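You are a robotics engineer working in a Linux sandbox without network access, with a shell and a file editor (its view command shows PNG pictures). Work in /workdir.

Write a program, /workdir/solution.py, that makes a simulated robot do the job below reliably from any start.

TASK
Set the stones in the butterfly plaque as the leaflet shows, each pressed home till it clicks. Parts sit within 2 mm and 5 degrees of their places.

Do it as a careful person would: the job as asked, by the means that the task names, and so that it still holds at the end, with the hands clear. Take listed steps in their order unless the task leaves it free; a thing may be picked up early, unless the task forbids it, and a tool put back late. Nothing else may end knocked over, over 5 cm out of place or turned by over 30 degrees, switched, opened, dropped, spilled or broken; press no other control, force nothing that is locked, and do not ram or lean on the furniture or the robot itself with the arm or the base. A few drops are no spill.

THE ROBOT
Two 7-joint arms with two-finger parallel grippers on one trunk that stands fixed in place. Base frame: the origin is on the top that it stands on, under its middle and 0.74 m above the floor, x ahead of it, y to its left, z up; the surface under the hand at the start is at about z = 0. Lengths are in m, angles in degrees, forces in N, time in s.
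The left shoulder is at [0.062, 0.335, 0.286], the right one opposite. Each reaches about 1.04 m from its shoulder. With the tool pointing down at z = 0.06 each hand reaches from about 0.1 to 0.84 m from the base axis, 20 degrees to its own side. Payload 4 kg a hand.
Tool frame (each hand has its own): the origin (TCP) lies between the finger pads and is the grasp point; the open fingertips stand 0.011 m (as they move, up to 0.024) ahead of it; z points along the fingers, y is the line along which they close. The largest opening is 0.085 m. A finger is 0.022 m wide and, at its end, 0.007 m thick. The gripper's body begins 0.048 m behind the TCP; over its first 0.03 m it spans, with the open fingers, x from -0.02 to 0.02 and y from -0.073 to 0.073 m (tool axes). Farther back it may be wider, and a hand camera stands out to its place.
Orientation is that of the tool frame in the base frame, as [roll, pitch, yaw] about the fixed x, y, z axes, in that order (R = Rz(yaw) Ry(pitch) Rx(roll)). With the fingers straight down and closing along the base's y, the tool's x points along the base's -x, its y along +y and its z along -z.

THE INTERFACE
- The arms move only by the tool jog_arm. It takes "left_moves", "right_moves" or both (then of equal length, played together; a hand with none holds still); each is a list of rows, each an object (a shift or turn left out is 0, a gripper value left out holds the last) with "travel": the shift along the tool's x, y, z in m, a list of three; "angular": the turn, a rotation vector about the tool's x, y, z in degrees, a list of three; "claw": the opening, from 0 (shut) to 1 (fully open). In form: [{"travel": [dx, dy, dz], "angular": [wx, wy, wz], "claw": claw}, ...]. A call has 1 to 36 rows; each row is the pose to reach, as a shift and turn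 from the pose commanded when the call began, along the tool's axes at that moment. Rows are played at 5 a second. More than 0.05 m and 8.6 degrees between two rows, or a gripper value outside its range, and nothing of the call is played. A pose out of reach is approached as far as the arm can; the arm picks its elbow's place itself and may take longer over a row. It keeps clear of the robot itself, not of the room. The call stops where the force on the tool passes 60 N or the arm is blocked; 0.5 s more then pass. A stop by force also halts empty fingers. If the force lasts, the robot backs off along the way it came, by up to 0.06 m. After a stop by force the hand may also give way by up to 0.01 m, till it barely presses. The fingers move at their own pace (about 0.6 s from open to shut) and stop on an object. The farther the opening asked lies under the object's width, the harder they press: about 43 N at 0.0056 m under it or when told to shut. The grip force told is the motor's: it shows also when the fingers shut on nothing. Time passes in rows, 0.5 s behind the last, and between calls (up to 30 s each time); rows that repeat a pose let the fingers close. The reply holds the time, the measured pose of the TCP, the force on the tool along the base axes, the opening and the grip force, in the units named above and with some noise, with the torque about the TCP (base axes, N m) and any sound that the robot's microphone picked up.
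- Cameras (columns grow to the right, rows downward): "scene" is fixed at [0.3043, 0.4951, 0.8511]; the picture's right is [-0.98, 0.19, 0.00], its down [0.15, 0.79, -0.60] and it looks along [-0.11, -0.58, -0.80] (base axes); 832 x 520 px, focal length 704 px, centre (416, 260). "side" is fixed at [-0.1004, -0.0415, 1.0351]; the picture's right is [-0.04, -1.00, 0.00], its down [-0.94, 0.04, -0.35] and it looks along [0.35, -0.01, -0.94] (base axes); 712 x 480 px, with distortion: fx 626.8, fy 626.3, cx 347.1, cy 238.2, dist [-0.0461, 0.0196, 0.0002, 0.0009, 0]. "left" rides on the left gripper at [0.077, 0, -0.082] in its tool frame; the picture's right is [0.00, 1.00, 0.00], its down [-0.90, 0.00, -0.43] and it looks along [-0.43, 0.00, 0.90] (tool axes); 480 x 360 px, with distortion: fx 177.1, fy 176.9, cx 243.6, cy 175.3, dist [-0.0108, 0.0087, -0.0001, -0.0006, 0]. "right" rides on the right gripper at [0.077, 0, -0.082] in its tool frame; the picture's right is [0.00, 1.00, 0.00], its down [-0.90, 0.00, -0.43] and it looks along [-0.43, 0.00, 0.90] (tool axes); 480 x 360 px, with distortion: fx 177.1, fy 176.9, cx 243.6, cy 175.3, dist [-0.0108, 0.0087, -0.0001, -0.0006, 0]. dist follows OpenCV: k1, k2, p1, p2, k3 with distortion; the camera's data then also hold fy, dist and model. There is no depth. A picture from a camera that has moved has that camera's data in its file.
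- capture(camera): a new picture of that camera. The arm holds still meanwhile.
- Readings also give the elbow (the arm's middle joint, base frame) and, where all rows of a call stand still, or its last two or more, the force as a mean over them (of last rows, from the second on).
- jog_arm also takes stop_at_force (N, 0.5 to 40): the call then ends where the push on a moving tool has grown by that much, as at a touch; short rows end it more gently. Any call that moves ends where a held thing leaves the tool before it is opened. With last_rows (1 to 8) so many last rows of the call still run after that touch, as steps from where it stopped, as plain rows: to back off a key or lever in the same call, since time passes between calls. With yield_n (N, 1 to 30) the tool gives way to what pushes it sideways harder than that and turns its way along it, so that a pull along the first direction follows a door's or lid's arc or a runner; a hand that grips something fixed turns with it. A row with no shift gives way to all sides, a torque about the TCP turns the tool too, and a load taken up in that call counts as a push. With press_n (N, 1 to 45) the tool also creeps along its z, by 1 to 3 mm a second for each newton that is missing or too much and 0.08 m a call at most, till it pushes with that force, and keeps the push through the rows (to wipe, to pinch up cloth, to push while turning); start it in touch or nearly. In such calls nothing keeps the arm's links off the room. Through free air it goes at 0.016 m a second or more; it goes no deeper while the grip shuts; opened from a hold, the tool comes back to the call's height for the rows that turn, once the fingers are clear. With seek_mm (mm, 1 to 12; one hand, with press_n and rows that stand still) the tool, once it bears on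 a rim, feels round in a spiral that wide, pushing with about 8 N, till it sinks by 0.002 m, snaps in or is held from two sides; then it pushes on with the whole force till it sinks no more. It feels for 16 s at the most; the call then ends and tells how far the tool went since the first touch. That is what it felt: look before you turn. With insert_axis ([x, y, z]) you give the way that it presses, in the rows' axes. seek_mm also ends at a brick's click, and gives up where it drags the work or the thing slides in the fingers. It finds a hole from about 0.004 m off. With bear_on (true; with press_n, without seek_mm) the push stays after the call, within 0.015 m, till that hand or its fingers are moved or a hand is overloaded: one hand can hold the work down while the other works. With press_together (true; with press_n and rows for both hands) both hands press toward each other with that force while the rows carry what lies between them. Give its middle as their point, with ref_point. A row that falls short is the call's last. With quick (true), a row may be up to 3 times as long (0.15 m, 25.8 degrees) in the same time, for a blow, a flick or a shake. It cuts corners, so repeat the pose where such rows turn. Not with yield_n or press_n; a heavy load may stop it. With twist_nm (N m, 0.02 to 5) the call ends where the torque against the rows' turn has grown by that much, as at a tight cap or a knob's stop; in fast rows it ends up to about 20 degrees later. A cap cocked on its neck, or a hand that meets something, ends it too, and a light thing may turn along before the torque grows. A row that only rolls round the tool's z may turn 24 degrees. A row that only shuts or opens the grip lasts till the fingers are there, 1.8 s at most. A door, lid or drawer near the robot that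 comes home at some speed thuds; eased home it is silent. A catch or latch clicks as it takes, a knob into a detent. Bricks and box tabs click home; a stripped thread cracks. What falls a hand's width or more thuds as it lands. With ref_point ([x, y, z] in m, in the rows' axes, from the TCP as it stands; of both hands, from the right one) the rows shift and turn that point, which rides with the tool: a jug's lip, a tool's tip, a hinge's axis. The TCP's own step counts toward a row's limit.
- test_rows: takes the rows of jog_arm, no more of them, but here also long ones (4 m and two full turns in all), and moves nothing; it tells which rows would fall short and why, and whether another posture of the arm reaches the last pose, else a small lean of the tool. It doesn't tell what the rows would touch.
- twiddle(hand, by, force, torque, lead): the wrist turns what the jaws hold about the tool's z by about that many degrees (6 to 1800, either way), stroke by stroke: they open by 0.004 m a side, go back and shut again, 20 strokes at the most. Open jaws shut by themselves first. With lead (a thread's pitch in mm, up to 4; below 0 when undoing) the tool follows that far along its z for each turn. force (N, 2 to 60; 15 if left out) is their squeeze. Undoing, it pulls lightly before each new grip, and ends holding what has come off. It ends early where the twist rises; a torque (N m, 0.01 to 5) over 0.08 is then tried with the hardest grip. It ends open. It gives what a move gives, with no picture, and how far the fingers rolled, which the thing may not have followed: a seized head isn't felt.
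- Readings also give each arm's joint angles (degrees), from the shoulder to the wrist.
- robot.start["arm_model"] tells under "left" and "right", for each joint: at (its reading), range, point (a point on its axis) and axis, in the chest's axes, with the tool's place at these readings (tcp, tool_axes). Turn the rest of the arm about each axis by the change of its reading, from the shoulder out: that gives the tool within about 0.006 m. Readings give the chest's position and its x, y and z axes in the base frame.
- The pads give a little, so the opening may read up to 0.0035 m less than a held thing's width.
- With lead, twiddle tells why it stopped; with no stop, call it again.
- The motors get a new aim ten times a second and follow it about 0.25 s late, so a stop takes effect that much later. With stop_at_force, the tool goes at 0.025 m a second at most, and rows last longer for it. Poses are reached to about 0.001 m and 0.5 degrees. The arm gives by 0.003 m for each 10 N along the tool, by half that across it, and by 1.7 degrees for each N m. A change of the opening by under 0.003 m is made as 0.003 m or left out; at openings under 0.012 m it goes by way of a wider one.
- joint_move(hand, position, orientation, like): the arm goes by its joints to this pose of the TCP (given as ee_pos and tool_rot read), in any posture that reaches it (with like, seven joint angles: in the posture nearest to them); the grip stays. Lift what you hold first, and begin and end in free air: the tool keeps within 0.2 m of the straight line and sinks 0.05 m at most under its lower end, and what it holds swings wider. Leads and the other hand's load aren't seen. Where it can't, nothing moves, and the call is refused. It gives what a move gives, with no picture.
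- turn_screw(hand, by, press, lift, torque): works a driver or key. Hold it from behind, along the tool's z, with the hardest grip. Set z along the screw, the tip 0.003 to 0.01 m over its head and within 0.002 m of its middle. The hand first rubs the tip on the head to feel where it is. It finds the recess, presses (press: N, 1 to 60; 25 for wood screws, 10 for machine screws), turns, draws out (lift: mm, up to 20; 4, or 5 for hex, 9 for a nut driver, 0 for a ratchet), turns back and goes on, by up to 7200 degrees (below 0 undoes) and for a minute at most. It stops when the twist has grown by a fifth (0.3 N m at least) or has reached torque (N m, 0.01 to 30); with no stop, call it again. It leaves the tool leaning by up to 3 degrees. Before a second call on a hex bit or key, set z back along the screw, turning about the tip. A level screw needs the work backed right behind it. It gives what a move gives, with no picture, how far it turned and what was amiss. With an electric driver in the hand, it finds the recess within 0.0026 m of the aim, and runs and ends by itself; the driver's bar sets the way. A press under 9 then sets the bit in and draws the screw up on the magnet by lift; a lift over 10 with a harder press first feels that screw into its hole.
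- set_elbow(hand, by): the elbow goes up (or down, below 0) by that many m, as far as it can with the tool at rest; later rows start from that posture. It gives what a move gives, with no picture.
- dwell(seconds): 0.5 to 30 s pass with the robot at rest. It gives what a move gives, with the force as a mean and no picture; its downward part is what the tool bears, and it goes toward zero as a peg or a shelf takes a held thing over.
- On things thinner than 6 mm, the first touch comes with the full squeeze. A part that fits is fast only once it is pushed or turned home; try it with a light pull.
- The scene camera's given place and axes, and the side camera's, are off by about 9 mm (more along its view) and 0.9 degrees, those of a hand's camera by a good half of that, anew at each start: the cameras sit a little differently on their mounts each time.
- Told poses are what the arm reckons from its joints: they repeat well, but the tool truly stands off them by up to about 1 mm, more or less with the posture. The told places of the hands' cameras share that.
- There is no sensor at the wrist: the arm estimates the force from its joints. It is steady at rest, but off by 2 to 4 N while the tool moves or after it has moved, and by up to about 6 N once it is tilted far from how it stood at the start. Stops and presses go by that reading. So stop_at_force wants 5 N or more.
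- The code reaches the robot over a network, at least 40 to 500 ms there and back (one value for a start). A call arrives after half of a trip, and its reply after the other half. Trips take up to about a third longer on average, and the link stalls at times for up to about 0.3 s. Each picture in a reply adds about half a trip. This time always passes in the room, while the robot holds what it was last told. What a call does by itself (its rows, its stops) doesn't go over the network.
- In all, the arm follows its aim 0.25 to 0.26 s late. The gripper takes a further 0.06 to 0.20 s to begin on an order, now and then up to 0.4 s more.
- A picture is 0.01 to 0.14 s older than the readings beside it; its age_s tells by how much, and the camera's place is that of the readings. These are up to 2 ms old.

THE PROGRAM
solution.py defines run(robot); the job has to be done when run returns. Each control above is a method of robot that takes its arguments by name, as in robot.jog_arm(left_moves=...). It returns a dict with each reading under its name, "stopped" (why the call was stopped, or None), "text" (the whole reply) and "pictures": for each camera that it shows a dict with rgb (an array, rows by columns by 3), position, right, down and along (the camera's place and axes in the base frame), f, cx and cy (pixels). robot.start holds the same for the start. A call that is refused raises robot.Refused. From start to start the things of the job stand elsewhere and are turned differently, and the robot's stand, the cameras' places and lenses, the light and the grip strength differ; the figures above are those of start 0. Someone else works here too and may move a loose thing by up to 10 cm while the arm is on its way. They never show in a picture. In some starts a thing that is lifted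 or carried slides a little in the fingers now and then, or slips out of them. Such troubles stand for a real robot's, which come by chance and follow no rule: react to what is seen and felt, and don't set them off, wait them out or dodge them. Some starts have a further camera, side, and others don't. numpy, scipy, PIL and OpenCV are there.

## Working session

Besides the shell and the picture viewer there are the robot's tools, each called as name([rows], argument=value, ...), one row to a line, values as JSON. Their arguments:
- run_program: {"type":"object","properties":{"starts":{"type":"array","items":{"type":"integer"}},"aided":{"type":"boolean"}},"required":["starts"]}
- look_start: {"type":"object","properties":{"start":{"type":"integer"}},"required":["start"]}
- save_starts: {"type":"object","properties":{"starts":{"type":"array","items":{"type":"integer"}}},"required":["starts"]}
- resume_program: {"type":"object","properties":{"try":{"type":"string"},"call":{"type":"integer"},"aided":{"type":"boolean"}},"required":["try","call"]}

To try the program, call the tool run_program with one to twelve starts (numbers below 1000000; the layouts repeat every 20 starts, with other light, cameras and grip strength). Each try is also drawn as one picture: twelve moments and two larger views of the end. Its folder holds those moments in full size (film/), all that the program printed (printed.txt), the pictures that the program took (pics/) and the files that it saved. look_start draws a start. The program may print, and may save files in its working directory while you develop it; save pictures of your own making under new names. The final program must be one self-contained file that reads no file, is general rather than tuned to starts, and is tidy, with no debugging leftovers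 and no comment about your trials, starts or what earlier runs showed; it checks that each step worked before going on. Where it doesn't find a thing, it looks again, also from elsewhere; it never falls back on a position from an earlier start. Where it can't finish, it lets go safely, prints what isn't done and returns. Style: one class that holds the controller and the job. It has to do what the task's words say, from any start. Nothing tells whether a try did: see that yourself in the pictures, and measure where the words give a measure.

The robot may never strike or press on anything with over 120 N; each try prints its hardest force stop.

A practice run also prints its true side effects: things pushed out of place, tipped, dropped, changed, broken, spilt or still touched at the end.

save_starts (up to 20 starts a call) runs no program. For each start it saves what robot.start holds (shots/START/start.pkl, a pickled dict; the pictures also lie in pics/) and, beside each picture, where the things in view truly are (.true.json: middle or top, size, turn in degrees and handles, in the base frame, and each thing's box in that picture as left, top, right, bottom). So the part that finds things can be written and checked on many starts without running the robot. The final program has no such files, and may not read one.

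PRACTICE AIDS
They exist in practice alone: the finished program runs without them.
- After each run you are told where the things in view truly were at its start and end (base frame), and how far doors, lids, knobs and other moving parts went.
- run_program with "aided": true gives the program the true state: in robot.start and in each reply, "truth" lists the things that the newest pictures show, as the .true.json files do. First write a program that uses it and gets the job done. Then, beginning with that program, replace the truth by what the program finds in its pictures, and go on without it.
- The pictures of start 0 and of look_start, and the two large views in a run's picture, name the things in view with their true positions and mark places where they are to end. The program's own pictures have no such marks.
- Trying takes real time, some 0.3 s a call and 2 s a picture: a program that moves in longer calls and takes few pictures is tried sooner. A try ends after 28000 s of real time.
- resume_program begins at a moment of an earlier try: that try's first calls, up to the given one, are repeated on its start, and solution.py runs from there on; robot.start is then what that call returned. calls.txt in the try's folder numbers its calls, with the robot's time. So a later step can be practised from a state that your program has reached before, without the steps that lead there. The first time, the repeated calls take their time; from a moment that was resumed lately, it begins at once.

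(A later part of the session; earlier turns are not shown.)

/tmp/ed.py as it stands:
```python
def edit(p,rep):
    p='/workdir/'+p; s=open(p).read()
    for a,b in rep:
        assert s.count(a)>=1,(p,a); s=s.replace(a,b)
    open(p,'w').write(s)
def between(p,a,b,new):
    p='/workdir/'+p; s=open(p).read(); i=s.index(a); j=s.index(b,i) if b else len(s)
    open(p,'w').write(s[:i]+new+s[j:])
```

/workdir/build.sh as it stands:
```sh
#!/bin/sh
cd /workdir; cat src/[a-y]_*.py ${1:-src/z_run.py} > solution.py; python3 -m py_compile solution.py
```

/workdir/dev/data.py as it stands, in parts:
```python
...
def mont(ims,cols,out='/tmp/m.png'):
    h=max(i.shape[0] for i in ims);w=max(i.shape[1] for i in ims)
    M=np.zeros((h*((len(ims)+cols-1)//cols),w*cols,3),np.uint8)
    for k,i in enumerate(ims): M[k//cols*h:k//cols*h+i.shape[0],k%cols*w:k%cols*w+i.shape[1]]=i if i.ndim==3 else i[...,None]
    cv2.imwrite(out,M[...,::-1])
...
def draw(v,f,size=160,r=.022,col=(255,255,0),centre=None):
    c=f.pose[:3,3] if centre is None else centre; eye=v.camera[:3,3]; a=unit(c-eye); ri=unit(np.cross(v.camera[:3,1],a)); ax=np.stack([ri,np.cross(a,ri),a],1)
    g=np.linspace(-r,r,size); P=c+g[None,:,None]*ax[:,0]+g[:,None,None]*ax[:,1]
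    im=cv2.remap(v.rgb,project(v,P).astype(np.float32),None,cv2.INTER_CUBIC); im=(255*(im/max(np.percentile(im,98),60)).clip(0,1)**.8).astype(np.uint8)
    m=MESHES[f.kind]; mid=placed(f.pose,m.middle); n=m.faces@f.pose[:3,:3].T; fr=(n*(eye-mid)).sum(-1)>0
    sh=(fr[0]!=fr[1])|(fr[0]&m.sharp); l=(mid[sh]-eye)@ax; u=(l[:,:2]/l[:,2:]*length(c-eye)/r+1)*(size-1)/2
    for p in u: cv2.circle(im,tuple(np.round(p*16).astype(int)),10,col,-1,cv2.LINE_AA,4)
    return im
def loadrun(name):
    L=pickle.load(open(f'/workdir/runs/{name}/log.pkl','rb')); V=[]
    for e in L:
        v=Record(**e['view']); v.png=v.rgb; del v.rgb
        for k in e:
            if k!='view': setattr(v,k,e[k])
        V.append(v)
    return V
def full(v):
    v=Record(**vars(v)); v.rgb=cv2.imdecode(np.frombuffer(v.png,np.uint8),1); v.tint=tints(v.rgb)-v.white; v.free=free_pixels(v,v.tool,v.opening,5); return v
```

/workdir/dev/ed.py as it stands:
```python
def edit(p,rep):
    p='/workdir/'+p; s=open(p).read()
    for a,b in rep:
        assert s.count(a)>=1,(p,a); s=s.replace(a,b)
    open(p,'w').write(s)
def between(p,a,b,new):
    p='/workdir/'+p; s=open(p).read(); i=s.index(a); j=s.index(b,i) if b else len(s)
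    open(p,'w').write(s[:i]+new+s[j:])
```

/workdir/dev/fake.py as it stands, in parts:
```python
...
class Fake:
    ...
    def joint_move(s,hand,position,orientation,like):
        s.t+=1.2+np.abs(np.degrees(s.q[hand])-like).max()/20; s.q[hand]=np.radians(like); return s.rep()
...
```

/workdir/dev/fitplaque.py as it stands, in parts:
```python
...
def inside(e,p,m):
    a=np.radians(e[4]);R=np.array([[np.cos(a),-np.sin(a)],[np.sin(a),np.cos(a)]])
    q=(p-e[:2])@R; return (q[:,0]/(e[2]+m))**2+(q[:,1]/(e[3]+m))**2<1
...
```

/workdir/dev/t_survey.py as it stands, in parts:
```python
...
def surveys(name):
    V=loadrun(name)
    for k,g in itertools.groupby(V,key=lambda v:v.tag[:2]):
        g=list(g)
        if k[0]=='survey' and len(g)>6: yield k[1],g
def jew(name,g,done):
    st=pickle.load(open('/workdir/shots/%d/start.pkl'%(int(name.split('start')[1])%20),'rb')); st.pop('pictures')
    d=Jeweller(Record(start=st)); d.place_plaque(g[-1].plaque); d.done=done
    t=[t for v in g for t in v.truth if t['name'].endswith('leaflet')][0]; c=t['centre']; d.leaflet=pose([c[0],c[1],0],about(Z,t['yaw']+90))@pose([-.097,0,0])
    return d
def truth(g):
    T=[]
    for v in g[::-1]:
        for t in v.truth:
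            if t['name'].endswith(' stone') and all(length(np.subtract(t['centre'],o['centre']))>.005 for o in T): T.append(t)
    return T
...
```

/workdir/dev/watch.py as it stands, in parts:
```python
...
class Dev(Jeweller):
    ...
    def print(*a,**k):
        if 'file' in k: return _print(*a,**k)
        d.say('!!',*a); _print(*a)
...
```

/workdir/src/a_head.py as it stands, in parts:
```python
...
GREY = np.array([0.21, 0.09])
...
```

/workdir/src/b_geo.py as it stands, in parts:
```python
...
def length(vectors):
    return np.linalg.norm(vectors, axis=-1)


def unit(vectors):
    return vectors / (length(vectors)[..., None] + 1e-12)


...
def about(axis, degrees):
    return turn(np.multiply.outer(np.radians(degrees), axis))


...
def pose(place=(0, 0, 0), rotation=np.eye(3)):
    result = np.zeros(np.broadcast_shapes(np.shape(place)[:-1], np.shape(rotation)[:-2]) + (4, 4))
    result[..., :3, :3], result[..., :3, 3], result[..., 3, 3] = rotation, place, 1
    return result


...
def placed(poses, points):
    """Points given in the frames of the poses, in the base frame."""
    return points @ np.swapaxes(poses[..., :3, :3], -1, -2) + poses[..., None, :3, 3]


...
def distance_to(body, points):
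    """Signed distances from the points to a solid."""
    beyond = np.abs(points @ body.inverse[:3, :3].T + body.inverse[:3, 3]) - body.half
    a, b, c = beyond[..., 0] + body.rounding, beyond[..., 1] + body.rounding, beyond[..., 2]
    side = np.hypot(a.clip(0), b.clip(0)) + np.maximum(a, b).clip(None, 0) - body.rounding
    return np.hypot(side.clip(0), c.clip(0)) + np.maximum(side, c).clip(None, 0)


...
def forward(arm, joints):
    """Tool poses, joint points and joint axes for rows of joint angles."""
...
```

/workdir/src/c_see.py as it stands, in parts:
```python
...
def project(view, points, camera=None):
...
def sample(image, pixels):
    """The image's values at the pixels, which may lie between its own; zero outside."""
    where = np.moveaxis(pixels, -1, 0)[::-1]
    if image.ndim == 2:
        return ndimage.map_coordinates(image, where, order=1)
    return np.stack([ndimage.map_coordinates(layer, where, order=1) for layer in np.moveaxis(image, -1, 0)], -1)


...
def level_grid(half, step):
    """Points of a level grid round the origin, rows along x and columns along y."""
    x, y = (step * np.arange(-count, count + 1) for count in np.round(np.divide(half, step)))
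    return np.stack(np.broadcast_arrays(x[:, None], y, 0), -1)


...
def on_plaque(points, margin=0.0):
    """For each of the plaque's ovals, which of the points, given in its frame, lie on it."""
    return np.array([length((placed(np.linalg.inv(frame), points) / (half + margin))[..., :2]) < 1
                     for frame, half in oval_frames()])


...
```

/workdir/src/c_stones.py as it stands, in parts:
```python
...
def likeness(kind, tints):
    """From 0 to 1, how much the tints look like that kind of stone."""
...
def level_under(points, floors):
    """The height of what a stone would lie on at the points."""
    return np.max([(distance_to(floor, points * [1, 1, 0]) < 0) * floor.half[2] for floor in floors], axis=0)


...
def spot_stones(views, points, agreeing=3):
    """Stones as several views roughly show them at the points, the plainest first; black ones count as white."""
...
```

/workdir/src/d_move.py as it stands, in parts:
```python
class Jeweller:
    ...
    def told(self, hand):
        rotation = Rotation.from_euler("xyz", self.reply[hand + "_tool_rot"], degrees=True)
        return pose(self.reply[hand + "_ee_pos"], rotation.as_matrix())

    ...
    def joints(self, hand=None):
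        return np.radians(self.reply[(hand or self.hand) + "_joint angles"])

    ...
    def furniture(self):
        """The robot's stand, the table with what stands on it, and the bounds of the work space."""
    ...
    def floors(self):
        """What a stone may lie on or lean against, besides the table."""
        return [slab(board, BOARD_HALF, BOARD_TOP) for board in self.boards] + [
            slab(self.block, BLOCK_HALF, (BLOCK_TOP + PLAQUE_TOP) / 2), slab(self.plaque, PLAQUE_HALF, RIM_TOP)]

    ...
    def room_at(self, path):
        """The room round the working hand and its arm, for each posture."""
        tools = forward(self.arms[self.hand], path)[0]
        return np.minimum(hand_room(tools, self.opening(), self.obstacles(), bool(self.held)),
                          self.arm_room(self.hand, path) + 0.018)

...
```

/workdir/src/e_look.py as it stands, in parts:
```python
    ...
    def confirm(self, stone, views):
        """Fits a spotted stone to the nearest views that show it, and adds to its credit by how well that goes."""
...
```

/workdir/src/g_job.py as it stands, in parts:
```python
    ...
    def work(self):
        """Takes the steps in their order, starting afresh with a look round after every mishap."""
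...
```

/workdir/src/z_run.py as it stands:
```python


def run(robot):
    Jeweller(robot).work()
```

```bash
cd /workdir && grep -n -A42 "aim pic 46 " runs/012_start47/log.txt | cut -c1-200; grep -h "press" runs/012_start47/log.txt | grep True | cut -c1-150
```

```text
24: 161  314.3   aim pic 46 head 0 seat moved [ 0.2 -0.4 -0.2] share 1.00 n 178 in hand [0. 0. 0.] score 0.12 TRUE ora err [-0.4  1.7  0.1] tilt 0 dyaw 1.0
25- 163  318.5   touch 0.7 [-0.1  0.2] [0.  0.5 1. ]
26- 173  327.6   press False 5/-0.1 11/-0.1 15/-0.2 22/-0.2 26/-0.3 32/-0.3 36/-0.3 39/-1.6 44/-2.1 6/-2.0 [-0.9  1.7  5.7]
27- 176  333.2   touch -1.0 [-1.1  0.2] [-1.7  3.6  4.7]
28- 186  342.3   press False 9/0.0 15/0.0 19/0.0 26/0.0 30/0.0 36/-0.1 40/-0.1 46/-0.1 50/-0.1 3/0.0 [-0.3  3.1  2.6]
29- 189  347.9   touch -0.8 [ 0.2 -0.3] [-0.6  2.   1.2]
30- 199  357.0   press False 5/-0.1 11/-0.1 16/-0.1 21/-0.1 26/-0.1 32/-0.2 36/-0.2 42/-0.2 46/-0.2 4/-0.1 [-1.1  3.5  3.9]
31- 202  362.1   touch 1.8 [0.  0.6] [0.1 0.5 1.8]
32- 212  371.1   press False 6/0.0 12/0.0 16/0.0 22/0.0 26/0.0 32/-0.2 35/-0.4 36/-2.9 41/-2.9 5/-2.9 [-0.6  0.6  4.8]
33- 215  376.5   touch -1.1 [-0.3 -0. ] [-1.   1.1  3.3]
34- 225  385.5   press False 9/-0.1 13/-0.1 20/-0.1 24/-0.1 30/-0.2 34/-0.2 40/-0.2 44/-0.2 50/-0.2 3/-0.1 [-1.3  0.9  3.4]
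35- 228  390.9   touch -1.0 [ 0.4 -0.1] [-0.2  1.7  5.1]
36- 238  399.9   press False 9/0.0 13/0.0 19/-0.1 23/-0.1 29/-0.1 33/-0.1 39/-0.1 44/-0.1 49/-0.1 3/0.0 [0.2 1.  3. ]
37- 241  405.3   touch -1.0 [ 0.2 -0.7] [-1.   0.3  4.9]
38- 251  414.3   press False 11/0.0 15/0.0 22/0.0 26/0.0 32/-0.1 36/-0.1 42/-0.1 46/-0.1 52/-0.1 5/0.0 [-0.9  0.4  5.4]
39- 254  419.7   touch -1.3 [0.1 0.1] [2.  1.2 4.1]
40- 264  428.8   press False 10/0.0 14/0.0 20/0.0 24/0.0 31/-0.1 35/-0.1 41/-0.1 44/-0.1 51/-0.1 5/0.0 [1.3 1.4 4.6]
41- 267  434.1   touch -1.1 [0.1 0.1] [0.2 0.9 3.2]
42- 277  443.1   press False 10/-0.1 14/-0.1 20/-0.1 24/-0.1 30/-0.1 34/-0.1 40/-0.1 44/-0.2 50/-0.2 3/-0.1 [0.3 0.9 3.4]
43- 280  448.5   touch -1.1 [ 0.2 -0. ] [-0.3  0.5  5. ]
44- 290  457.6   press False 11/-0.1 15/-0.1 22/-0.1 26/-0.1 32/-0.1 36/-0.2 42/-0.2 46/-0.2 52/-0.2 5/0.0 [-0.4  0.3  5.3]
45- 293  463.0   touch -1.1 [ 0.5 -0.1] [1.4 0.3 3.9]
46- 303  472.0   press False 10/-0.1 14/-0.1 21/-0.1 25/-0.1 31/-0.1 35/-0.1 41/-0.2 45/-0.2 51/-0.2 5/0.0 [1.5 0.3 4.8]
47- 306  477.4   touch -1.1 [-0.4 -0. ] [-0.3  0.   4.3]
48- 316  486.4   press False 10/-0.1 14/-0.1 21/-0.2 25/-0.2 31/-0.2 35/-0.2 41/-0.2 45/-0.2 51/-0.2 5/-0.1 [-0.4  0.4  4.6]
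49- 320  494.1   descend [ 0.6 -0.1  0.1] [1.4 1.7 1.1] None
50- 320  494.1   let go at [ 270.6 -249.6   40.4] lean -0 tilt 0 opening 17.8
51- 339  526.9 measure orange pics 47-53 left [ 270.2 -249.1   18.6] tilt 0 score 0.69 lead 0.16 tw -1.1 TRUE ora err [0.2 1.9 0.6] tilt 0 dyaw 0.5
52- 339  526.9 pick left head 1 lean 0 slope 0 alpha 0 w 18.0 gap 8 u -0.0 v 2.5 cost 0.18
53- 344  534.5   descend [-0.1  0.2  0.4] [-0.3 -0.6  1.5] None
54- 346  537.0   located [ 0.3 -0.3  0. ] score 0.54 TRUE ora err [0.6 1.5 0.6] tilt 0 dyaw 0.5 opening 17.8
55- 349  540.3   aim pic 55 head 0 seat moved [-0.9 -0.  -0.1] share 1.00 n 178 in hand [0. 0. 0.] score 0.12 TRUE ora err [0.7 1.5 0.9] tilt 0 dyaw 1.1
56- 351  544.8   touch 2.4 [ 0.5 -0.2] [0.3 0.  1.7]
57- 359  550.9    heard: snap
58- 360  553.0   press True 5/0.0 11/0.0 16/-0.1 21/-0.1 25/-0.2 31/-0.2 35/-0.3 38/-1.7 4/-1.7 [-0.1  0.2  3.8]
59- 360  553.0   let go at [293.5 -68.9  56.8] lean 0 tilt 0 opening 17.8
60- 364  556.8   SET pic 56 score 0.46 [ 0.8 -0.3  0.7] TRUE ora err [-0.4  0.4 -0.3] tilt 0 dyaw 0.4
61- 374  578.3 measure black pics 57-60 left [271.4 215.5   8. ] tilt 90 score 0.51 lead 0.11 TRUE bla err [-0.6  1.5  0. ] tilt 90
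62- 374  578.3 pick right head 97 lean -7 slope 0 alpha 82 w 16.0 gap 8 u 3.2 v 3.5 cost 1.97
63- 383  599.7   descend [ 0.   0.2 -0.4] [0.  1.2 1.3] None
64- 385  602.2   located [ 1. -2.  0.] score 0.28 TRUE bla err [ 0.4 -0.5  0. ] tilt 90 opening 16.1
65- 389  619.6   descend [-0.1 -0.2  0.5] [ 0.  -0.9 -1.9] None
66- 389  619.6   let go at [332.1 150.4  34.1] lean 60 tilt 22 opening 16.1
 131  264.6   press True 5/0.0 11/-0.1 15/-0.1 21/-0.2 24/-0.2 30/-0.3 32/-1.3 3/-1.3 [-0.9  1.3  3.4]
 360  553.0   press True 5/0.0 11/0.0 16/-0.1 21/-0.1 25/-0.2 31/-0.2 35/-0.3 38/-1.7 4/-1.7 [-0.1  0.2  3.8]
 419  671.2   press True 3/-0.1 10/-0.3 14/-1.4 4/-1.3 [-1.3  0.3  4.5]
 474  772.1   press True 4/-0.1 10/-0.2 15/-0.3 19/-1.2 2/-1.2 [0.6 1.3 2.5]
 510  824.8   press True 4/-0.1 12/-0.2 17/-0.2 24/-0.3 28/-0.3 35/-0.5 34/-3.7 6/-3.7 [-0.8  0.8  5.7]
 625 1051.5   press True 6/0.0 12/-0.1 16/-0.2 23/-0.2 27/-0.4 32/-1.0 4/-1.0 [-0.6  1.   4. ]
 793 1340.7   press True 6/0.0 12/-0.2 15/-0.3 20/-1.3 4/-1.3 [0.3 0.7 4. ]
 870 1474.0   press True 5/-0.1 11/-0.3 15/-0.3 20/-1.1 4/-1.0 [ 0.  -0.4  3.7]
 947 1623.0   press True 5/0.0 10/-0.2 13/-0.2 18/-1.5 5/-1.5 [-0.1 -0.1  5.4]
 979 1671.4   press True 6/-0.1 14/-0.2 18/-0.3 22/-1.7 6/-1.6 [ 1.1 -0.1  6.5]
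1010 1712.2   press True 6/-0.1 12/-0.1 15/-0.2 21/-0.2 25/-0.3 30/-0.4 31/-2.2 6/-2.1 [-0.6  2.3  6.2]
```

```bash
cd /workdir && for r in 40 41 42 43 45 46 48 49; do echo -n "$r: "; grep "press True" runs/012_start$r/log.txt | sed -E 's/.*press True (.*) \[.*/\1/' | awk '{m=0; for(i=1;i<=NF;i++){split($i,a,"/"); if(a[1]>m)m=a[1]}; printf "%d(%s) ",m,a[2]}'; echo; done; grep -h "measure" runs/012_*/log.txt | python3 -c "
import sys,re,numpy as np
n=0;D=[]
for l in sys.stdin:
    m=re.search(r'\] tilt (\d+) score (\S+) lead (\S+).*TRUE (\w+) err \[(.*?)\] tilt (\d+)( dyaw (\S+))?',l)
    if not m: continue
    n+=1; e=np.array(m[5].split(),float)
    if m[8] and m[4]=='ora' and int(m[1])<5: D.append(float(m[8]))
    if abs(int(m[1])-int(m[6]))>12 or np.abs(e).max()>3.2 or l.split()[3][:3]!=m[4] or (m[8] and abs(float(m[8]))>2.2): print(l.strip()[12:170])
print(n,np.round(D,1))
"
```

```text
40: 38(-1.5) 30(-1.5) 29(-1.2) 34(-1.3) 36(-2.4) 23(-1.3) 25(-1.1) 23(-1.2) 19(-1.3) 30(-1.6) 33(-1.2) 
41: 23(-1.0) 23(-1.3) 23(-1.2) 23(-1.4) 30(-1.2) 20(-1.2) 32(-1.2) 21(-1.4) 23(-1.2) 28(-1.9) 31(-2.8) 
42: 23(-1.4) 35(-1.1) 32(-1.7) 32(-1.0) 40(-1.5) 23(-1.1) 16(-1.3) 21(-1.2) 30(-2.8) 16(-1.1) 18(-1.2) 
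43: 16(-1.4) 34(-1.3) 31(-1.3) 30(-1.0) 28(-1.2) 26(-1.7) 29(-1.2) 12(-1.4) 25(-1.3) 20(-1.1) 11(-1.4) 
45: 30(-1.5) 36(-1.2) 19(-1.3) 34(-2.5) 32(-1.5) 32(-1.1) 18(-1.2) 21(-1.2) 30(-2.5) 31(-2.3) 20(-1.3) 
46: 20(-1.2) 34(-1.1) 26(-1.0) 36(-1.0) 36(-2.2) 36(-1.2) 21(-1.4) 22(-1.3) 19(-0.8) 25(-1.3) 14(-1.0) 
48: 33(-1.2) 21(-1.2) 20(-1.0) 31(-1.5) 33(-1.6) 15(-2.0) 27(-1.3) 18(-1.1) 23(-1.2) 18(-1.0) 24(-1.4) 
49: 35(-1.2) 31(-1.4) 15(-1.1) 41(-1.2) 38(-2.2) 34(-1.4) 35(-1.3) 30(-2.6) 27(-1.2) 15(-1.2) 26(-1.4) 
easure black pics 52-58 right [427.8  87.3   9. ] tilt 0 score 0.21 lead 0.02 TRUE bla err [0.8 1.3 1. ] tilt 180
easure orange pics 224-227 left [386.6  29.4  33.4] tilt 0 score 0.18 lead 0.12 TRUE ora err [45.6 -0.6 -0.6] tilt 0 dyaw 6.6
easure orange pics 321-323 left [386.5 105.5  33.5] tilt 0 score 0.13 lead 0.00 TRUE bla err [ 37.5 -52.5  25.5] tilt 180
easure orange pics 341-344 left [275.4  86.8  33.4] tilt 0 score 0.14 lead 0.06 TRUE whi err [ 15.4 -71.2  25.4] tilt 180
197 [-0.5  0.6 -0.2  1.4  0.9 -0.5 -0.4  0.3 -0.7  0.9 -0.3 -0.1 -0.9  1.3
  6.6 -0.2 -0.3  0.2 -0.4  0.9 -0.2  0.3  0.5 -1.6 -1.  -0.8 -0.6]
```

```bash
cd /workdir && grep -B6 -m1 "found no way" runs/012_start41/log.txt | cut -c1-200; grep -A12 "found no way" runs/012_start41/log.txt | tail -16 | cut -c1-200; echo; grep -B5 -m1 "found no way" runs/012_start43/log.txt | cut -c1-200;  grep "found no way" runs/012_start43/log.txt; grep -B14 -A3 -m1 "found no way" runs/012_start49/log.txt | cut -c1-200; echo; grep -B4 -A8 -m1 "did not arrive" runs/012_start40/log.txt | cut -c1-200; grep -i -m3 refus runs/012_start41/calls.txt | cut -c1-300
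```

```text
 213  514.1   descend [-0.1 -0.2 -0.4] [ 0.2 -2.4  1.5] None
 213  514.1   let go at [268.9  84.5  38.3] lean 0 tilt 90 opening 16.0
 232  557.7 measure black pics 62-68 right [269.   80.4  17.7] tilt 90 score 0.38 lead 0.06 TRUE bla err [-1.  -0.6 -0.3] tilt 90
 232  557.7 pick right head -93 lean -7 slope 0 alpha 82 w 16.0 gap 8 u 3.2 v 3.5 cost 1.83
 238  577.6   descend [ 0.2 -0.1  0.4] [0.7 0.  1.2] None
 240  580.7   located [2.3 0.7 0. ] score 0.16 TRUE bla err [ 1.3  0.1 -0.3] tilt 90 opening 16.0
 242  583.0 !! Step 3: the right arm found no way
 247  583.0 !! Step 3: the right arm found no way
 248  583.0 !! Step 3: the right arm found no way
 249  583.0 !! Step 3: the right arm found no way
 250  583.0 !! Step 3: the right arm found no way
 254  612.3   descend [-0.2 -0.8 -1.1] [ 0.3 -4.4 -2.5] None
 254  612.3   let go at [245.7 178.6  22.7] lean 60 tilt 23 opening 16.0
 297  698.4 survey True 2 boards te(344,-272)3.3 te(405,147)2.5 pu(239,-268)4.1 pu(364,61)3.8 pi(311,138)3.5 pi(301,-349)3.2 wh(238,-390)3.0 wh(327,83)2.5 bl(235,177)1.8
 308  744.4 measure black pics 87-90 right [235.6 177.7   8.5] tilt 0 score 0.30 lead 0.12 TRUE bla err [-0.4 -0.3  0.5] tilt 0
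 308  744.4 pick right head -126 lean 0 slope 0 alpha 0 w 16.0 gap 8 u 0.0 v 2.5 cost 0.23
 314  758.6   descend [-0.   0.1 -0.1] [-0.5 -3.4 -1.3] None
 316  761.8   located [-1.3 -0.7  0. ] score 0.25 TRUE bla err [-1.8 -0.9  0.5] tilt 0 opening 16.0
 320  768.3   aim pic 92 head 180 seat moved [-0.  -0.2 -0.3] share 1.00 n 221 in hand [0. 0. 0.] score 0.06 TRUE bla err [-1.9 -0.2  0.7] tilt 0
 322  773.4   touch 2.2 [1.2 0.1] [ 0.1 -1.4  2.5]
 326  777.1    heard: snap
 327  780.0   press True 10/-0.1 14/-0.2 18/-0.3 23/-1.2 5/-1.2 [ 0.8 -2.4  4.7]
 327  780.0   let go at [ 378.7 -120.2   56.8] lean -0 tilt 0 opening 16.0

  69  144.3 survey False 2 boards te(221,-183)4.0 te(313,186)3.0 pu(231,247)3.8 pu(125,-228)2.9 pi(310,-193)3.0 pi(130,245)2.9 or(289,-268)3.7 or(134,297)3.2 wh(196,-110)3.6 wh(229,285)2.2 bl(262,213)
  76  173.1 measure orange pics 23-25 left [ 289.  -268.7    7.7] tilt 180 score 0.90 lead 0.30 TRUE ora err [ 1.  -1.7 -0.3] tilt 180
  76  173.1 pick left head 100 lean -23 slope 0 alpha 158 w 26.0 gap 8 u 1.6 v -0.5 cost 4.54
  82  185.2   descend [ 0.2 -0.3  0. ] [-1.8 -1.   0.3] None
  84  187.6   located [0. 0. 0.] score 0.69 TRUE ora err [ 1.  -1.7 -0.3] tilt 180 opening 26.0
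  85  187.6 !! Step 1: the left arm found no way
  85  187.6 !! Step 1: the left arm found no way
  87  189.7 !! Step 1: the left arm found no way
  89  191.7 !! Step 1: the left arm found no way
  90  191.7 !! Step 1: the left arm found no way
  91  191.7 !! Step 1: the left arm found no way
  28   61.6 cal left [ 1.4  1.8  7.8  0.8 -3.9 -4.9] plaque [330.5 -21. ] 0.1 leaflet [ 492.7 -138. ]
  45   99.1 cal right [-1.7 -3.1 -5.8 12.6 -1.2  0.7] plaque [331.8 -18.7] -0.1 leaflet [ 492.7 -138. ]
  65  133.6 survey False 2 boards te(264,-320)2.7 te(230,227)2.3 pu(346,208)2.9 pu(311,-192)2.3 pi(408,220)2.9 pi(390,-268)2.4 or(362,-143)3.0 or(350,137)2.4 wh(318,252)3.0 wh(409,-238)2.9 bl(294,108)
  73  168.1 measure orange pics 23-25 right [ 363.9 -143.4    7.4] tilt 180 score 0.58 lead 0.19 TRUE ora err [ 0.9  0.6 -0.6] tilt 180
  73  168.1 pick right head -99 lean -23 slope 0 alpha 158 w 26.0 gap 5 u 4.8 v -0.5 cost 5.90
  78  181.5   descend [-0.6 -0.1 13.3] [0.  0.5 3.7] stopped
  78  181.5   located [0.7 2.  0. ] score 0.63 TRUE ora err [ 1.6  2.6 -0.6] tilt 180 opening 31.2
  78  181.5 !! Step 1: a finger met something on the way to the orange stone
 118  233.6 survey True 2 boards te(264,-320)4.0 te(230,226)2.6 pu(310,-191)2.8 pu(346,208)2.2 pi(390,-268)3.2 pi(408,219)2.9 or(364,-143)3.1 or(352,136)2.2 wh(410,-238)3.8 wh(318,253)2.9 bl(294,108)1
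 129  277.1 measure orange pics 44-47 right [ 363.8 -143.     7.9] tilt 180 score 0.52 lead 0.19 TRUE ora err [ 0.8  1.  -0.1] tilt 180
 129  277.1 pick right head -95 lean -23 slope 0 alpha 158 w 26.0 gap 8 u 4.8 v -0.5 cost 5.37
 137  295.7   descend [-0.2 -0.2  0.4] [0.4 0.1 2.5] None
 139  298.0   located [0.7 0.  0. ] score 0.61 TRUE ora err [ 1.4  1.  -0.1] tilt 180 opening 26.0
 141  299.8 !! Step 1: the right arm found no way
 143  307.4   descend [-0.4 -0.4 -0. ] [-2.4  4.3  4.3] None
 143  307.4   let go at [ 207.  -207.8   26.6] lean 60 tilt 97 opening 26.0
 184  369.0 survey True 2 boards te(264,-320)3.0 te(231,227)2.1 pu(310,-192)2.2 pu(346,208)2.0 pi(408,220)3.1 pi(390,-268)3.1 or(192,-199)2.5 or(351,137)2.4 wh(411,-238)3.8 wh(318,253)3.0 bl(294,107)1

 510  949.6 measure purple pics 127-129 left [ 155.2 -349.6    9.2] tilt 90 score 0.73 lead 0.24 TRUE pur err [ 0.2 -0.6  0.2] tilt 90
 510  949.6 pick left head -119 lean 45 slope 0 alpha 135 w 18.0 gap 8 u 8.0 v 5.5 cost 4.26
 517  965.0 SHORT arm can: row 1 (row 1: the arm would meet the robot's body; short by 0.005 m and 0.0 degrees) right_ee_pos: [0.3927, -0.4374, 0.537] right_tool_rot: [-179.9, -4
 517  966.7   located [-0.3 -0.7  0. ] score 0.62 TRUE pur err [-0.1 -1.3  0.2] tilt 90 opening 26.4
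 517  966.7 !! Step 7: the left hand did not arrive
 564 1039.5 survey True 2 boards pu(155,-349)3.5 pi(241,-199)4.1 pi(168,80)3.0 wh(114,182)4.6 wh(131,-220)3.2
 570 1064.3 measure purple pics 148-150 left [ 154.8 -349.6    9.4] tilt 90 score 0.63 lead 0.22 TRUE pur err [-0.2 -0.6  0.4] tilt 90
 570 1064.3 pick left head -119 lean 45 slope 0 alpha 135 w 18.0 gap 8 u 8.0 v 5.5 cost 4.32
 576 1077.3   descend [ 0.4 -0.2 -0.4] [ 2.1 -1.6  2.2] None
 578 1079.8   located [0.3 0.  0. ] score 0.71 TRUE pur err [ 0.2 -0.6  0.4] tilt 90 opening 18.0
 580 1084.6   descend [ 0.1 -0.4 -0.1] [3.5 1.2 2.5] None
 580 1084.6   let go at [ 254.9 -284.7   37.9] lean 45 tilt 90 opening 18.0
 592 1107.1 measure purple pics 152-154 left [ 251.5 -292.    19.7] tilt 90 score 0.92 lead 0.25 TRUE pur err [ 0.5 -1.   0.7] tilt 90
```

```bash
cd /workdir && cat > dev/e7.py <<'EOF'

np.set_printoptions(suppress=True,linewidth=200,precision=0)
class Stop(Exception): pass
class D(Jeweller):
    n=0
    def go(s,j):
        g=forward(s.arms[s.hand],j[None])[0][0]; a=Rotation.from_matrix(g[:3,:3]).as_euler('xyz',degrees=True)
        s.reply=s.robot.joint_move(hand=s.hand,position=g[:3,3].tolist(),orientation=a.tolist(),like=np.degrees(j).tolist()); s.ordered[s.hand]=s.told(s.hand)
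    def swing(s,posture):
        pieces = 1 + int(np.abs(posture - s.joints())[:6].max() / np.radians(70))
        for j in np.linspace(s.joints(), posture, pieces + 1)[1:]:
            try: s.go(j)
            except s.robot.Refused as e:
                q=s.joints(); P=forward(s.arms[s.hand],np.linspace(q,j,9))[0]
                print(s.hand,e,'\n',np.degrees(q),np.degrees(j),'z',P[:,2,3]*1e3,'room',s.room_at(np.linspace(q,j,9))*1e3,'dev',length(P[:,:3,3]-np.linspace(P[0,:3,3],P[-1,:3,3],9)).max()*1e3,file=s.f,flush=True)
                for k in np.linspace(q,j,5)[1:]:
                    try: s.go(k); print('  ok',np.degrees(s.joints()-k),file=s.f,flush=True)
                    except s.robot.Refused as e: print('  refused',str(e)[:200],file=s.f,flush=True)
                raise Stop
def run(robot):
    d=D(robot); d.f=open('log.txt','w')
    try: d.work()
    except Stop: pass
EOF
./build.sh dev/e7.py
```

```text
(no output)
```

run_program(starts=[43,49], aided=true)

```text
start 43: the program ran to its end; ended at 200 s after 90 calls; force stops 0; side effects: fly tail is still touched; picture: runs/013_start43/film.png
truly, at the start (base frame, m): black round stone middle [0.262, 0.215, 0.018], turned 61.0 degrees; orange oval stone middle [0.132, 0.301, 0.008], turned -60.0 degrees; orange oval stone middle [0.288, -0.267, 0.008], turned 101.0 degrees; teal round stone middle [0.312, 0.187, 0.013], turned -58.0 degrees; pink round stone middle [0.131, 0.247, 0.008], turned 149.0 degrees; purple square stone middle [0.231, 0.249, 0.018], turned 74.0 degrees; white round stone middle [0.229, 0.287, 0.018], turned -172.0 degrees; teal round stone middle [0.221, -0.182, 0.018], turned -91.0 degrees; pink round stone middle [0.31, -0.192, 0.008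], turned -41.0 degrees; purple square stone middle [0.125, -0.228, 0.008], turned -61.0 degrees; white round stone middle [0.196, -0.109, 0.008], turned -24.0 degrees; butterfly plaque leaflet middle [0.482, 0.088, 0.133], turned -98.0 degrees; butterfly plaque middle [0.231, 0.03, 0.027], turned -90.0 degrees; stone board middle [0.22, -0.175, 0.005], turned -90.0 degrees; setting block middle [0.23, 0.03, 0.015], turned -90.0 degrees
truly, at the end (base frame, m): black round stone middle [0.262, 0.215, 0.018], turned 61.0 degrees; orange oval stone middle [0.132, 0.301, 0.008], turned -60.0 degrees; orange oval stone middle [0.37, -0.252, 0.245], turned -70.0 degrees; teal round stone middle [0.312, 0.187, 0.013], turned -58.0 degrees; pink round stone middle [0.131, 0.247, 0.008], turned 149.0 degrees; purple square stone middle [0.231, 0.249, 0.018], turned 74.0 degrees; white round stone middle [0.229, 0.287, 0.018], turned -172.0 degrees; teal round stone middle [0.221, -0.182, 0.018], turned -91.0 degrees; pink round stone middle [0.31, -0.192, 0.008], turned -41.0 degrees; purple square stone middle [0.125, -0.228, 0.008], turned -61.0 degrees; white round stone middle [0.196, -0.109, 0.008], turned -24.0 degrees; stone board middle [0.22, -0.175, 0.005], turned -90.0 degrees; headscarf middle [0.388, -0.468, 0.026], its own corners [[0.467, -0.413, 0.005], [0.434, -0.489, 0.012], [0.344, -0.608, 0.003], [0.31, -0.42, 0.001]], 26% lying open; butterfly plaque middle [0.231, 0.03, 0.027], turned -90.0 degrees; setting block middle [0.23, 0.03, 0.015], turned -90.0 degrees; butterfly plaque leaflet middle [0.482, 0.088, 0.133], turned -98.0 degrees

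start 49: the program ran to its end; ended at 1488 s after 816 calls; force stops 0; side effects: none; picture: runs/013_start49/film.png
truly, at the start (base frame, m): black round stone middle [0.293, 0.107, 0.008], turned -147.0 degrees; orange oval stone middle [0.351, 0.137, 0.018], turned 144.0 degrees; orange oval stone middle [0.363, -0.144, 0.008], turned -100.0 degrees; teal round stone middle [0.231, 0.226, 0.013], turned 35.0 degrees; pink round stone middle [0.408, 0.219, 0.008], turned -33.0 degrees; purple square stone middle [0.346, 0.207, 0.018], turned -76.0 degrees; white round stone middle [0.318, 0.252, 0.008], turned 29.0 degrees; teal round stone middle [0.264, -0.321, 0.008], turned 164.0 degrees; pink round stone middle [0.39, -0.269, 0.018], turned 150.0 degrees; purple square stone middle [0.31, -0.193, 0.018], turned 130.0 degrees; white round stone middle [0.41, -0.24, 0.008], turned 83.0 degrees; stone board middle [0.32, 0.185, 0.005], turned -90.0 degrees; butterfly plaque leaflet middle [0.582, -0.125, 0.133], turned -86.0 degrees; butterfly plaque middle [0.331, -0.02, 0.027], turned -90.0 degrees; setting block middle [0.33, -0.02, 0.015], turned -90.0 degrees; stone board middle [0.317, -0.225, 0.005], turned -94.0 degrees
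truly, at the end (base frame, m): black round stone middle [0.381, -0.02, 0.034], turned 61.0 degrees; orange oval stone middle [0.295, -0.02, 0.034], turned 90.0 degrees; orange oval stone middle [0.341, -0.02, 0.034], turned -89.0 degrees; teal round stone middle [0.358, -0.062, 0.034], turned 39.0 degrees; pink round stone middle [0.382, 0.056, 0.034], turned -150.0 degrees; purple square stone middle [0.308, 0.016, 0.034], turned -90.0 degrees; white round stone middle [0.278, -0.076, 0.034], turned -13.0 degrees; teal round stone middle [0.358, 0.022, 0.034], turned 144.0 degrees; pink round stone middle [0.382, -0.096, 0.034], turned -172.0 degrees; purple square stone middle [0.308, -0.056, 0.034], turned 180.0 degrees; white round stone middle [0.278, 0.036, 0.034], turned -111.0 degrees
Step 1: the orange stone has slid in the fingers
Step 6: the purple stone has slid in the fingers
Step 7: the purple stone has slid in the fingers
All the stones are set.
```

```bash
cd /workdir; cat runs/013_start43/log.txt | cut -c1-500; cat runs/013_start49/log.txt | cut -c1-300
```

```text
left it found no way there; nothing moved 
 [  68.   45.    2.   92.  -16.   22. -155.] [ 64.  26.   1. 117.  -6. -23.   3.] z [ 64.  84. 105. 128. 152. 177. 203. 230. 258.] room [26. 46. 37. 24. 25. 39. 50. 50. 50.] dev 20.173213639974623
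  ok [-0.  0.  0. -0. -2.  0.  2.]
  ok [ 0. -0.  0.  0.  2. -0. -3.]
  ok [-0.  0. -0. -0. -0. -0.  0.]
  ok [ 0.  0.  0. -0.  0.  0. -0.]
```

```bash
cd /workdir && cat > /tmp/v.py <<'EOF'
exec(open('/workdir/dev/t_survey.py').read().split("if __name__")[0])
im=np.full((800,1000,3),255,np.uint8); rng=np.random.default_rng(0)
def dot(h,col):
    for a,b in h: cv2.circle(im,(int(300+a*400),int(150-b*400)),1,col,-1)
for k in np.arange(-.5,1.8,.25): cv2.line(im,(int(300+k*400),0),(int(300+k*400),800),(220,220,220) if k else (0,0,0)); cv2.line(im,(0,int(150+k*400)),(1000,int(150+k*400)),(220,220,220) if k else (0,0,0))
for r in range(40,50):
    name='012_start%d'%r; S=list(surveys(name)); done,g=S[-1]; T=truth(g)
    for v in [full(v) for v in g[::2]]:
        P=g[-1].plaque; pts=placed(P,np.c_[rng.uniform(-1,1,(60,2))*[.09,.11],np.full(60,.026)]); loc=placed(np.linalg.inv(P),pts)
        far=np.min([length(pts[:,:2]-t['centre'][:2]) for t in T],0)>.03; ok=(sample(v.free,project(v,pts))>.9)&far
        h=sample(v.tint,project(v,pts))[:,:2]-GREY
        dot(h[ok&on_plaque(loc,-.003).any(0)],(190,170,0)); dot(h[ok&~on_plaque(loc,.006).any(0)],(0,150,0))
        for t in T:
            c=np.array(t['centre']); 
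            if length(c-v.camera[:3,3])>.33: continue
            p=project(v,c+.003*Z+rng.normal(size=(4,3))*.0025); p=p[sample(v.free,p)>.9]
            if len(p): dot(sample(v.tint,p)[:,:2]-GREY,dict(ora=(255,0,0),bla=(0,0,0),whi=(0,0,255)).get(t['name'][:3],(255,150,255)) if t['name'][:3]!='ora' or c[2]>.025 else (255,140,100))
cv2.imwrite('/tmp/m.png',im[...,::-1])
EOF
export OMP_NUM_THREADS=1 OPENBLAS_NUM_THREADS=1; python3 /tmp/v.py
```

```text
(no output)
```

View /tmp/m.png

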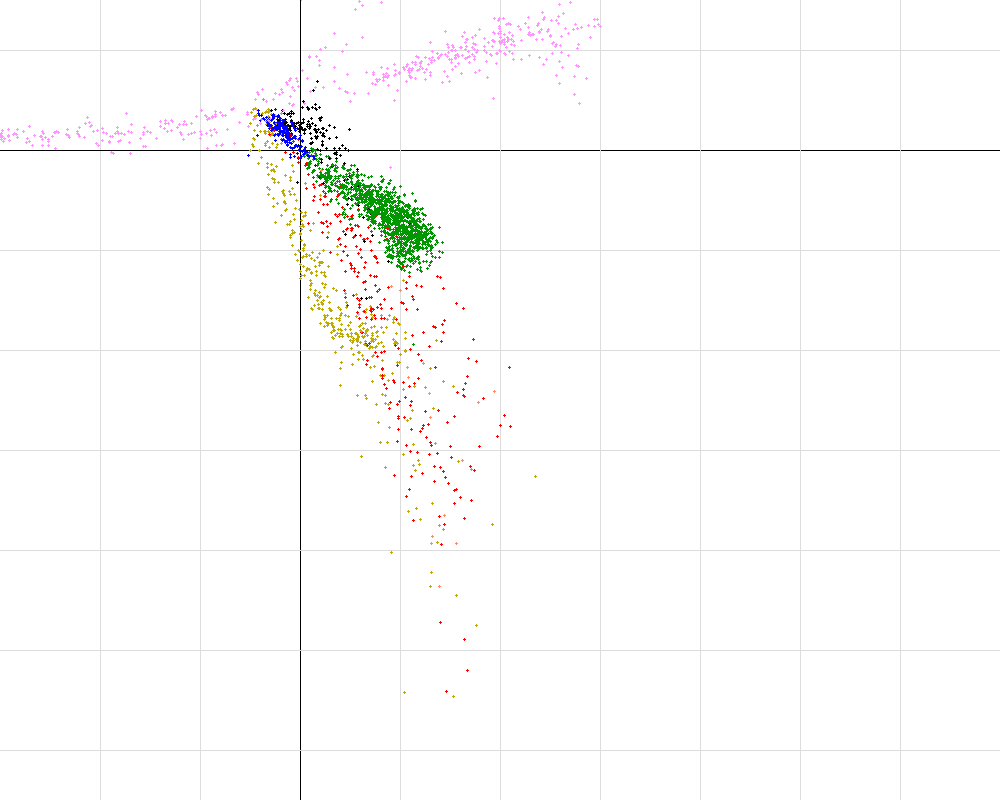

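```bash
cd /workdir && cat > dev/t_block.py <<'EOF'
exec(open('/workdir/dev/t_survey.py').read().split("if __name__")[0])
import sys
def run(name,k):
    S=[s for s in surveys(name) if len(s[1])>12 and s[0]>0]
    if not S: return
    done,g=S[k]; T=[t for t in truth(g) if t['centre'][2]>.028]; d=jew(name,g,0); views=[full(v) for v in g]; d.boards=g[-1].boards
    points=level_grid((0.26,0.45),0.003).reshape(-1,3)+d.block[:3,3]; points[:,2]=level_under(points,d.floors()[:-1])+0.009
    free=np.min([distance_to(b,points) for b in d.furniture()],axis=0)>0.005
    sp=spot_stones(views,points[free]); out=[]; A=truth(g)
    for kind in ('orange','white'):
        o=[]
        for s in [s for s in sp if s.kind==kind][:(6 if kind=='orange' else 8)]:
            c0=s.credit; d.confirm(s,views); t=min(A,key=lambda t:length(s.pose[:3,3]-t['centre'])); e=length(s.pose[:3,3]-t['centre'])*1e3
            ok=e<6 and t['name'][:3].replace('bla','whi')==kind[:3]
            o.append(('%s%s'%(t['name'][:2].upper(),'*' if t['centre'][2]>.028 else '') if ok else ('p' if s.pose[2,3]>.028 else '-'))+' %.1f/%.1f'%(c0,s.credit))
        out.append(' '.join(o))
    print(name[-2:],'on plaque:',''.join(sorted(t['name'][0] for t in T if t['name'][0] in 'obw')),'|',' || '.join(out),flush=True)
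for r in sys.argv[1:]: run('012_start'+r,0 if r=='44x' else -1)
EOF
cat > /tmp/e.py <<'EOF'
exec(open('/workdir/dev/ed.py').read())
between('src/c_stones.py','    contrast = np.sort(length((near','    seen = sample(view.free, pixels[:, 6:18:3])','''    redder = inside.mean(axis=1) @ [1, -0.2, 0] - np.sort(far @ [1, -0.2, 0], axis=1)[:, -2]
    signs["orange"] = likeness("orange", inside).mean(axis=1) * np.tanh(redder / 0.15)
    contrast = np.sort(length((near - inside.mean(axis=1, keepdims=True)) * [2, 2, 1]), axis=1)[:, :3].mean(axis=1)
    signs["white"] = likeness("white", inside).mean(axis=1) * np.tanh(contrast / 0.3)
''')
EOF
python3 /tmp/e.py; export OMP_NUM_THREADS=1 OPENBLAS_NUM_THREADS=1; (python3 dev/t_block.py 40 41 42 43 44 > /tmp/p1.txt & python3 dev/t_block.py 45 46 47 48 49 > /tmp/p2.txt; wait); cat /tmp/p1.txt /tmp/p2.txt
```

```text
40 on plaque: boo | OR* 1.0/2.8 OR* 1.0/2.8 p 0.5/1.6 p 0.5/1.6 p 0.4/1.3 p 0.4/1.5 || WH 0.9/4.9 WH 0.8/2.9 BL* 0.8/2.7 - 0.7/0.8 - 0.6/0.9 - 0.6/0.4 - 0.5/0.4 - 0.4/0.3
41 on plaque: boo | OR* 1.0/3.3 OR* 1.0/3.1 p 0.4/1.2 p 0.4/1.2 p 0.4/0.9 p 0.3/1.3 || WH 0.8/3.1 WH 0.7/2.8 - 0.7/0.6 - 0.6/0.6 BL* 0.6/2.2 WH 0.6/1.0 - 0.5/0.7 - 0.5/0.5
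42 on plaque: boo | OR* 1.0/3.3 OR* 0.9/2.7 p 0.3/1.2 p 0.3/0.0 p 0.3/1.4 p 0.2/-0.2 || WH 1.0/4.5 WH 0.8/3.2 BL* 0.7/2.3 - 0.6/0.8 - 0.5/0.5 - 0.5/0.3 - 0.5/0.3 - 0.4/0.2
43 on plaque: boo | OR* 1.0/2.5 OR* 0.9/2.6 p 0.3/0.4 p 0.3/-0.1 p 0.3/1.0 || WH 0.9/3.7 BL* 0.7/2.3 WH 0.5/1.6 WH 0.5/0.3 - 0.5/0.1 p 0.4/0.1 - 0.4/0.2 WH 0.4/2.5
44 on plaque: oo | OR* 1.0/2.4 OR* 1.0/3.2 p 0.3/0.3 p 0.3/0.6 p 0.3/0.5 p 0.2/1.3 || WH 0.9/2.7 WH 0.8/3.1 - 0.8/0.7 BL 0.8/1.3 - 0.6/0.4 WH 0.6/0.9 - 0.6/0.2 - 0.6/0.2
45 on plaque: o | OR 1.0/2.5 OR* 1.0/3.4 p 0.4/0.9 p 0.3/1.7 p 0.3/0.8 p 0.3/0.9 || WH 1.0/3.2 WH 0.9/2.8 BL 0.8/1.2 - 0.6/0.9 - 0.6/0.3 - 0.6/0.6 - 0.6/0.5 - 0.6/0.7
46 on plaque: boo | OR* 1.0/3.4 OR* 1.0/4.1 || WH 1.0/3.6 WH 0.9/1.6 BL* 0.9/2.4 - 0.7/0.9 - 0.6/0.4 p 0.5/0.3 p 0.5/0.1 - 0.5/-0.1
47 on plaque: boo | OR* 1.0/3.4 OR* 1.0/3.0 p 0.4/1.1 p 0.4/1.4 p 0.3/1.3 p 0.3/1.1 || WH 0.9/2.0 WH 0.8/2.6 BL* 0.7/2.6 - 0.6/0.5 - 0.6/0.6 - 0.6/0.1 WH 0.5/1.7 - 0.5/0.5
48 on plaque: boo | OR* 1.0/3.2 OR* 1.0/3.4 p 0.4/1.0 p 0.4/1.4 p 0.3/0.9 p 0.2/1.2 || WH 0.9/2.5 BL* 0.9/2.7 WH 0.8/3.6 - 0.8/1.1 WH 0.7/2.1 - 0.7/0.6 - 0.6/0.3 p 0.5/0.3
49 on plaque: boo | OR* 1.0/2.9 OR* 1.0/3.1 || WH 1.0/3.5 WH 0.9/2.8 BL* 0.8/2.4 - 0.5/0.7 p 0.4/0.3 - 0.4/0.1 - 0.4/0.7 - 0.4/0.1
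```

```bash
cd /workdir && cat > /tmp/v.py <<'EOF'
exec(open('/workdir/dev/data.py').read())
V=loadrun('012_start42'); g=[full(v) for v in V[52:59]]; c=np.array([.4275,.0865,.008])
f=Record(kind='black',pose=pose(c,about(Y,180)))
mont([draw(v,f,200,col=(0,0,0)) *0+ draw(v,Record(kind='black',pose=pose(c+[0,0,1])),200,centre=c) for v in g]+[cv2.resize(g[0].rgb,(200,150))]+[draw(v,f,200) for v in g],8)
print([int(np.degrees(np.arccos(unit(v.camera[:3,3]-c)[2]))) for v in g],[int(1e3*length(v.camera[:3,3]-c)) for v in g])
EOF
python3 /tmp/v.py; grep -h "measure" runs/012_*/log.txt | grep -o "measure \w* pics [0-9-]* .* tilt [0-9]* score [0-9.]* lead [0-9.]*" | awk '{print $2,$(NF-4),$(NF-2),$NF}' | awk '$4<0.1 && $3>=0.2' | sort | tr '\n' ';'; echo; grep -h "SET pic" runs/012_*/log.txt | awk '{for(i=1;i<=NF;i++) if($i=="TRUE") k=$(i+1); print k,$7}' | sort | awk '{a[$1]=a[$1]" "$2} END{for(k in a) print k,a[k]}'
```

```text
[10, 47, 45, 34, 35, 26, 35] [130, 143, 141, 119, 121, 143, 121]
black 0 0.21 0.02;black 180 0.23 0.06;black 180 0.39 0.04;black 90 0.27 0.05;black 90 0.31 0.05;black 90 0.38 0.06;black 90 0.46 0.05;orange 90 0.47 0.09;orange 90 0.52 0.06;white 0 0.20 0.09;white 0 0.42 0.09;white 0 0.49 0.08;
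bla  0.20 0.27 0.28 0.30 0.36 0.41 0.41 0.46 0.51
pin  0.58 0.59 0.60 0.61 0.61 0.61 0.63 0.64 0.64 0.67 0.68 0.68 0.70 0.71 0.71 0.73 0.73 0.76
whi  0.14 0.15 0.15 0.18 0.20 0.21 0.26 0.26 0.37 0.45 0.46 0.49 0.58 0.58 0.58 0.59 0.60 0.63
tea  0.56 0.57 0.57 0.59 0.60 0.61 0.62 0.62 0.64 0.65 0.65 0.67 0.68 0.70 0.71 0.72 0.72 0.73
pur  0.38 0.46 0.47 0.55 0.62 0.65 0.67 0.71 0.71 0.71 0.71 0.72 0.75 0.78 0.80 0.82 0.86 0.87
ora  0.24 0.27 0.27 0.28 0.33 0.36 0.37 0.37 0.38 0.40 0.41 0.43 0.46 0.46 0.49 0.51 0.53 0.59 0.61
```

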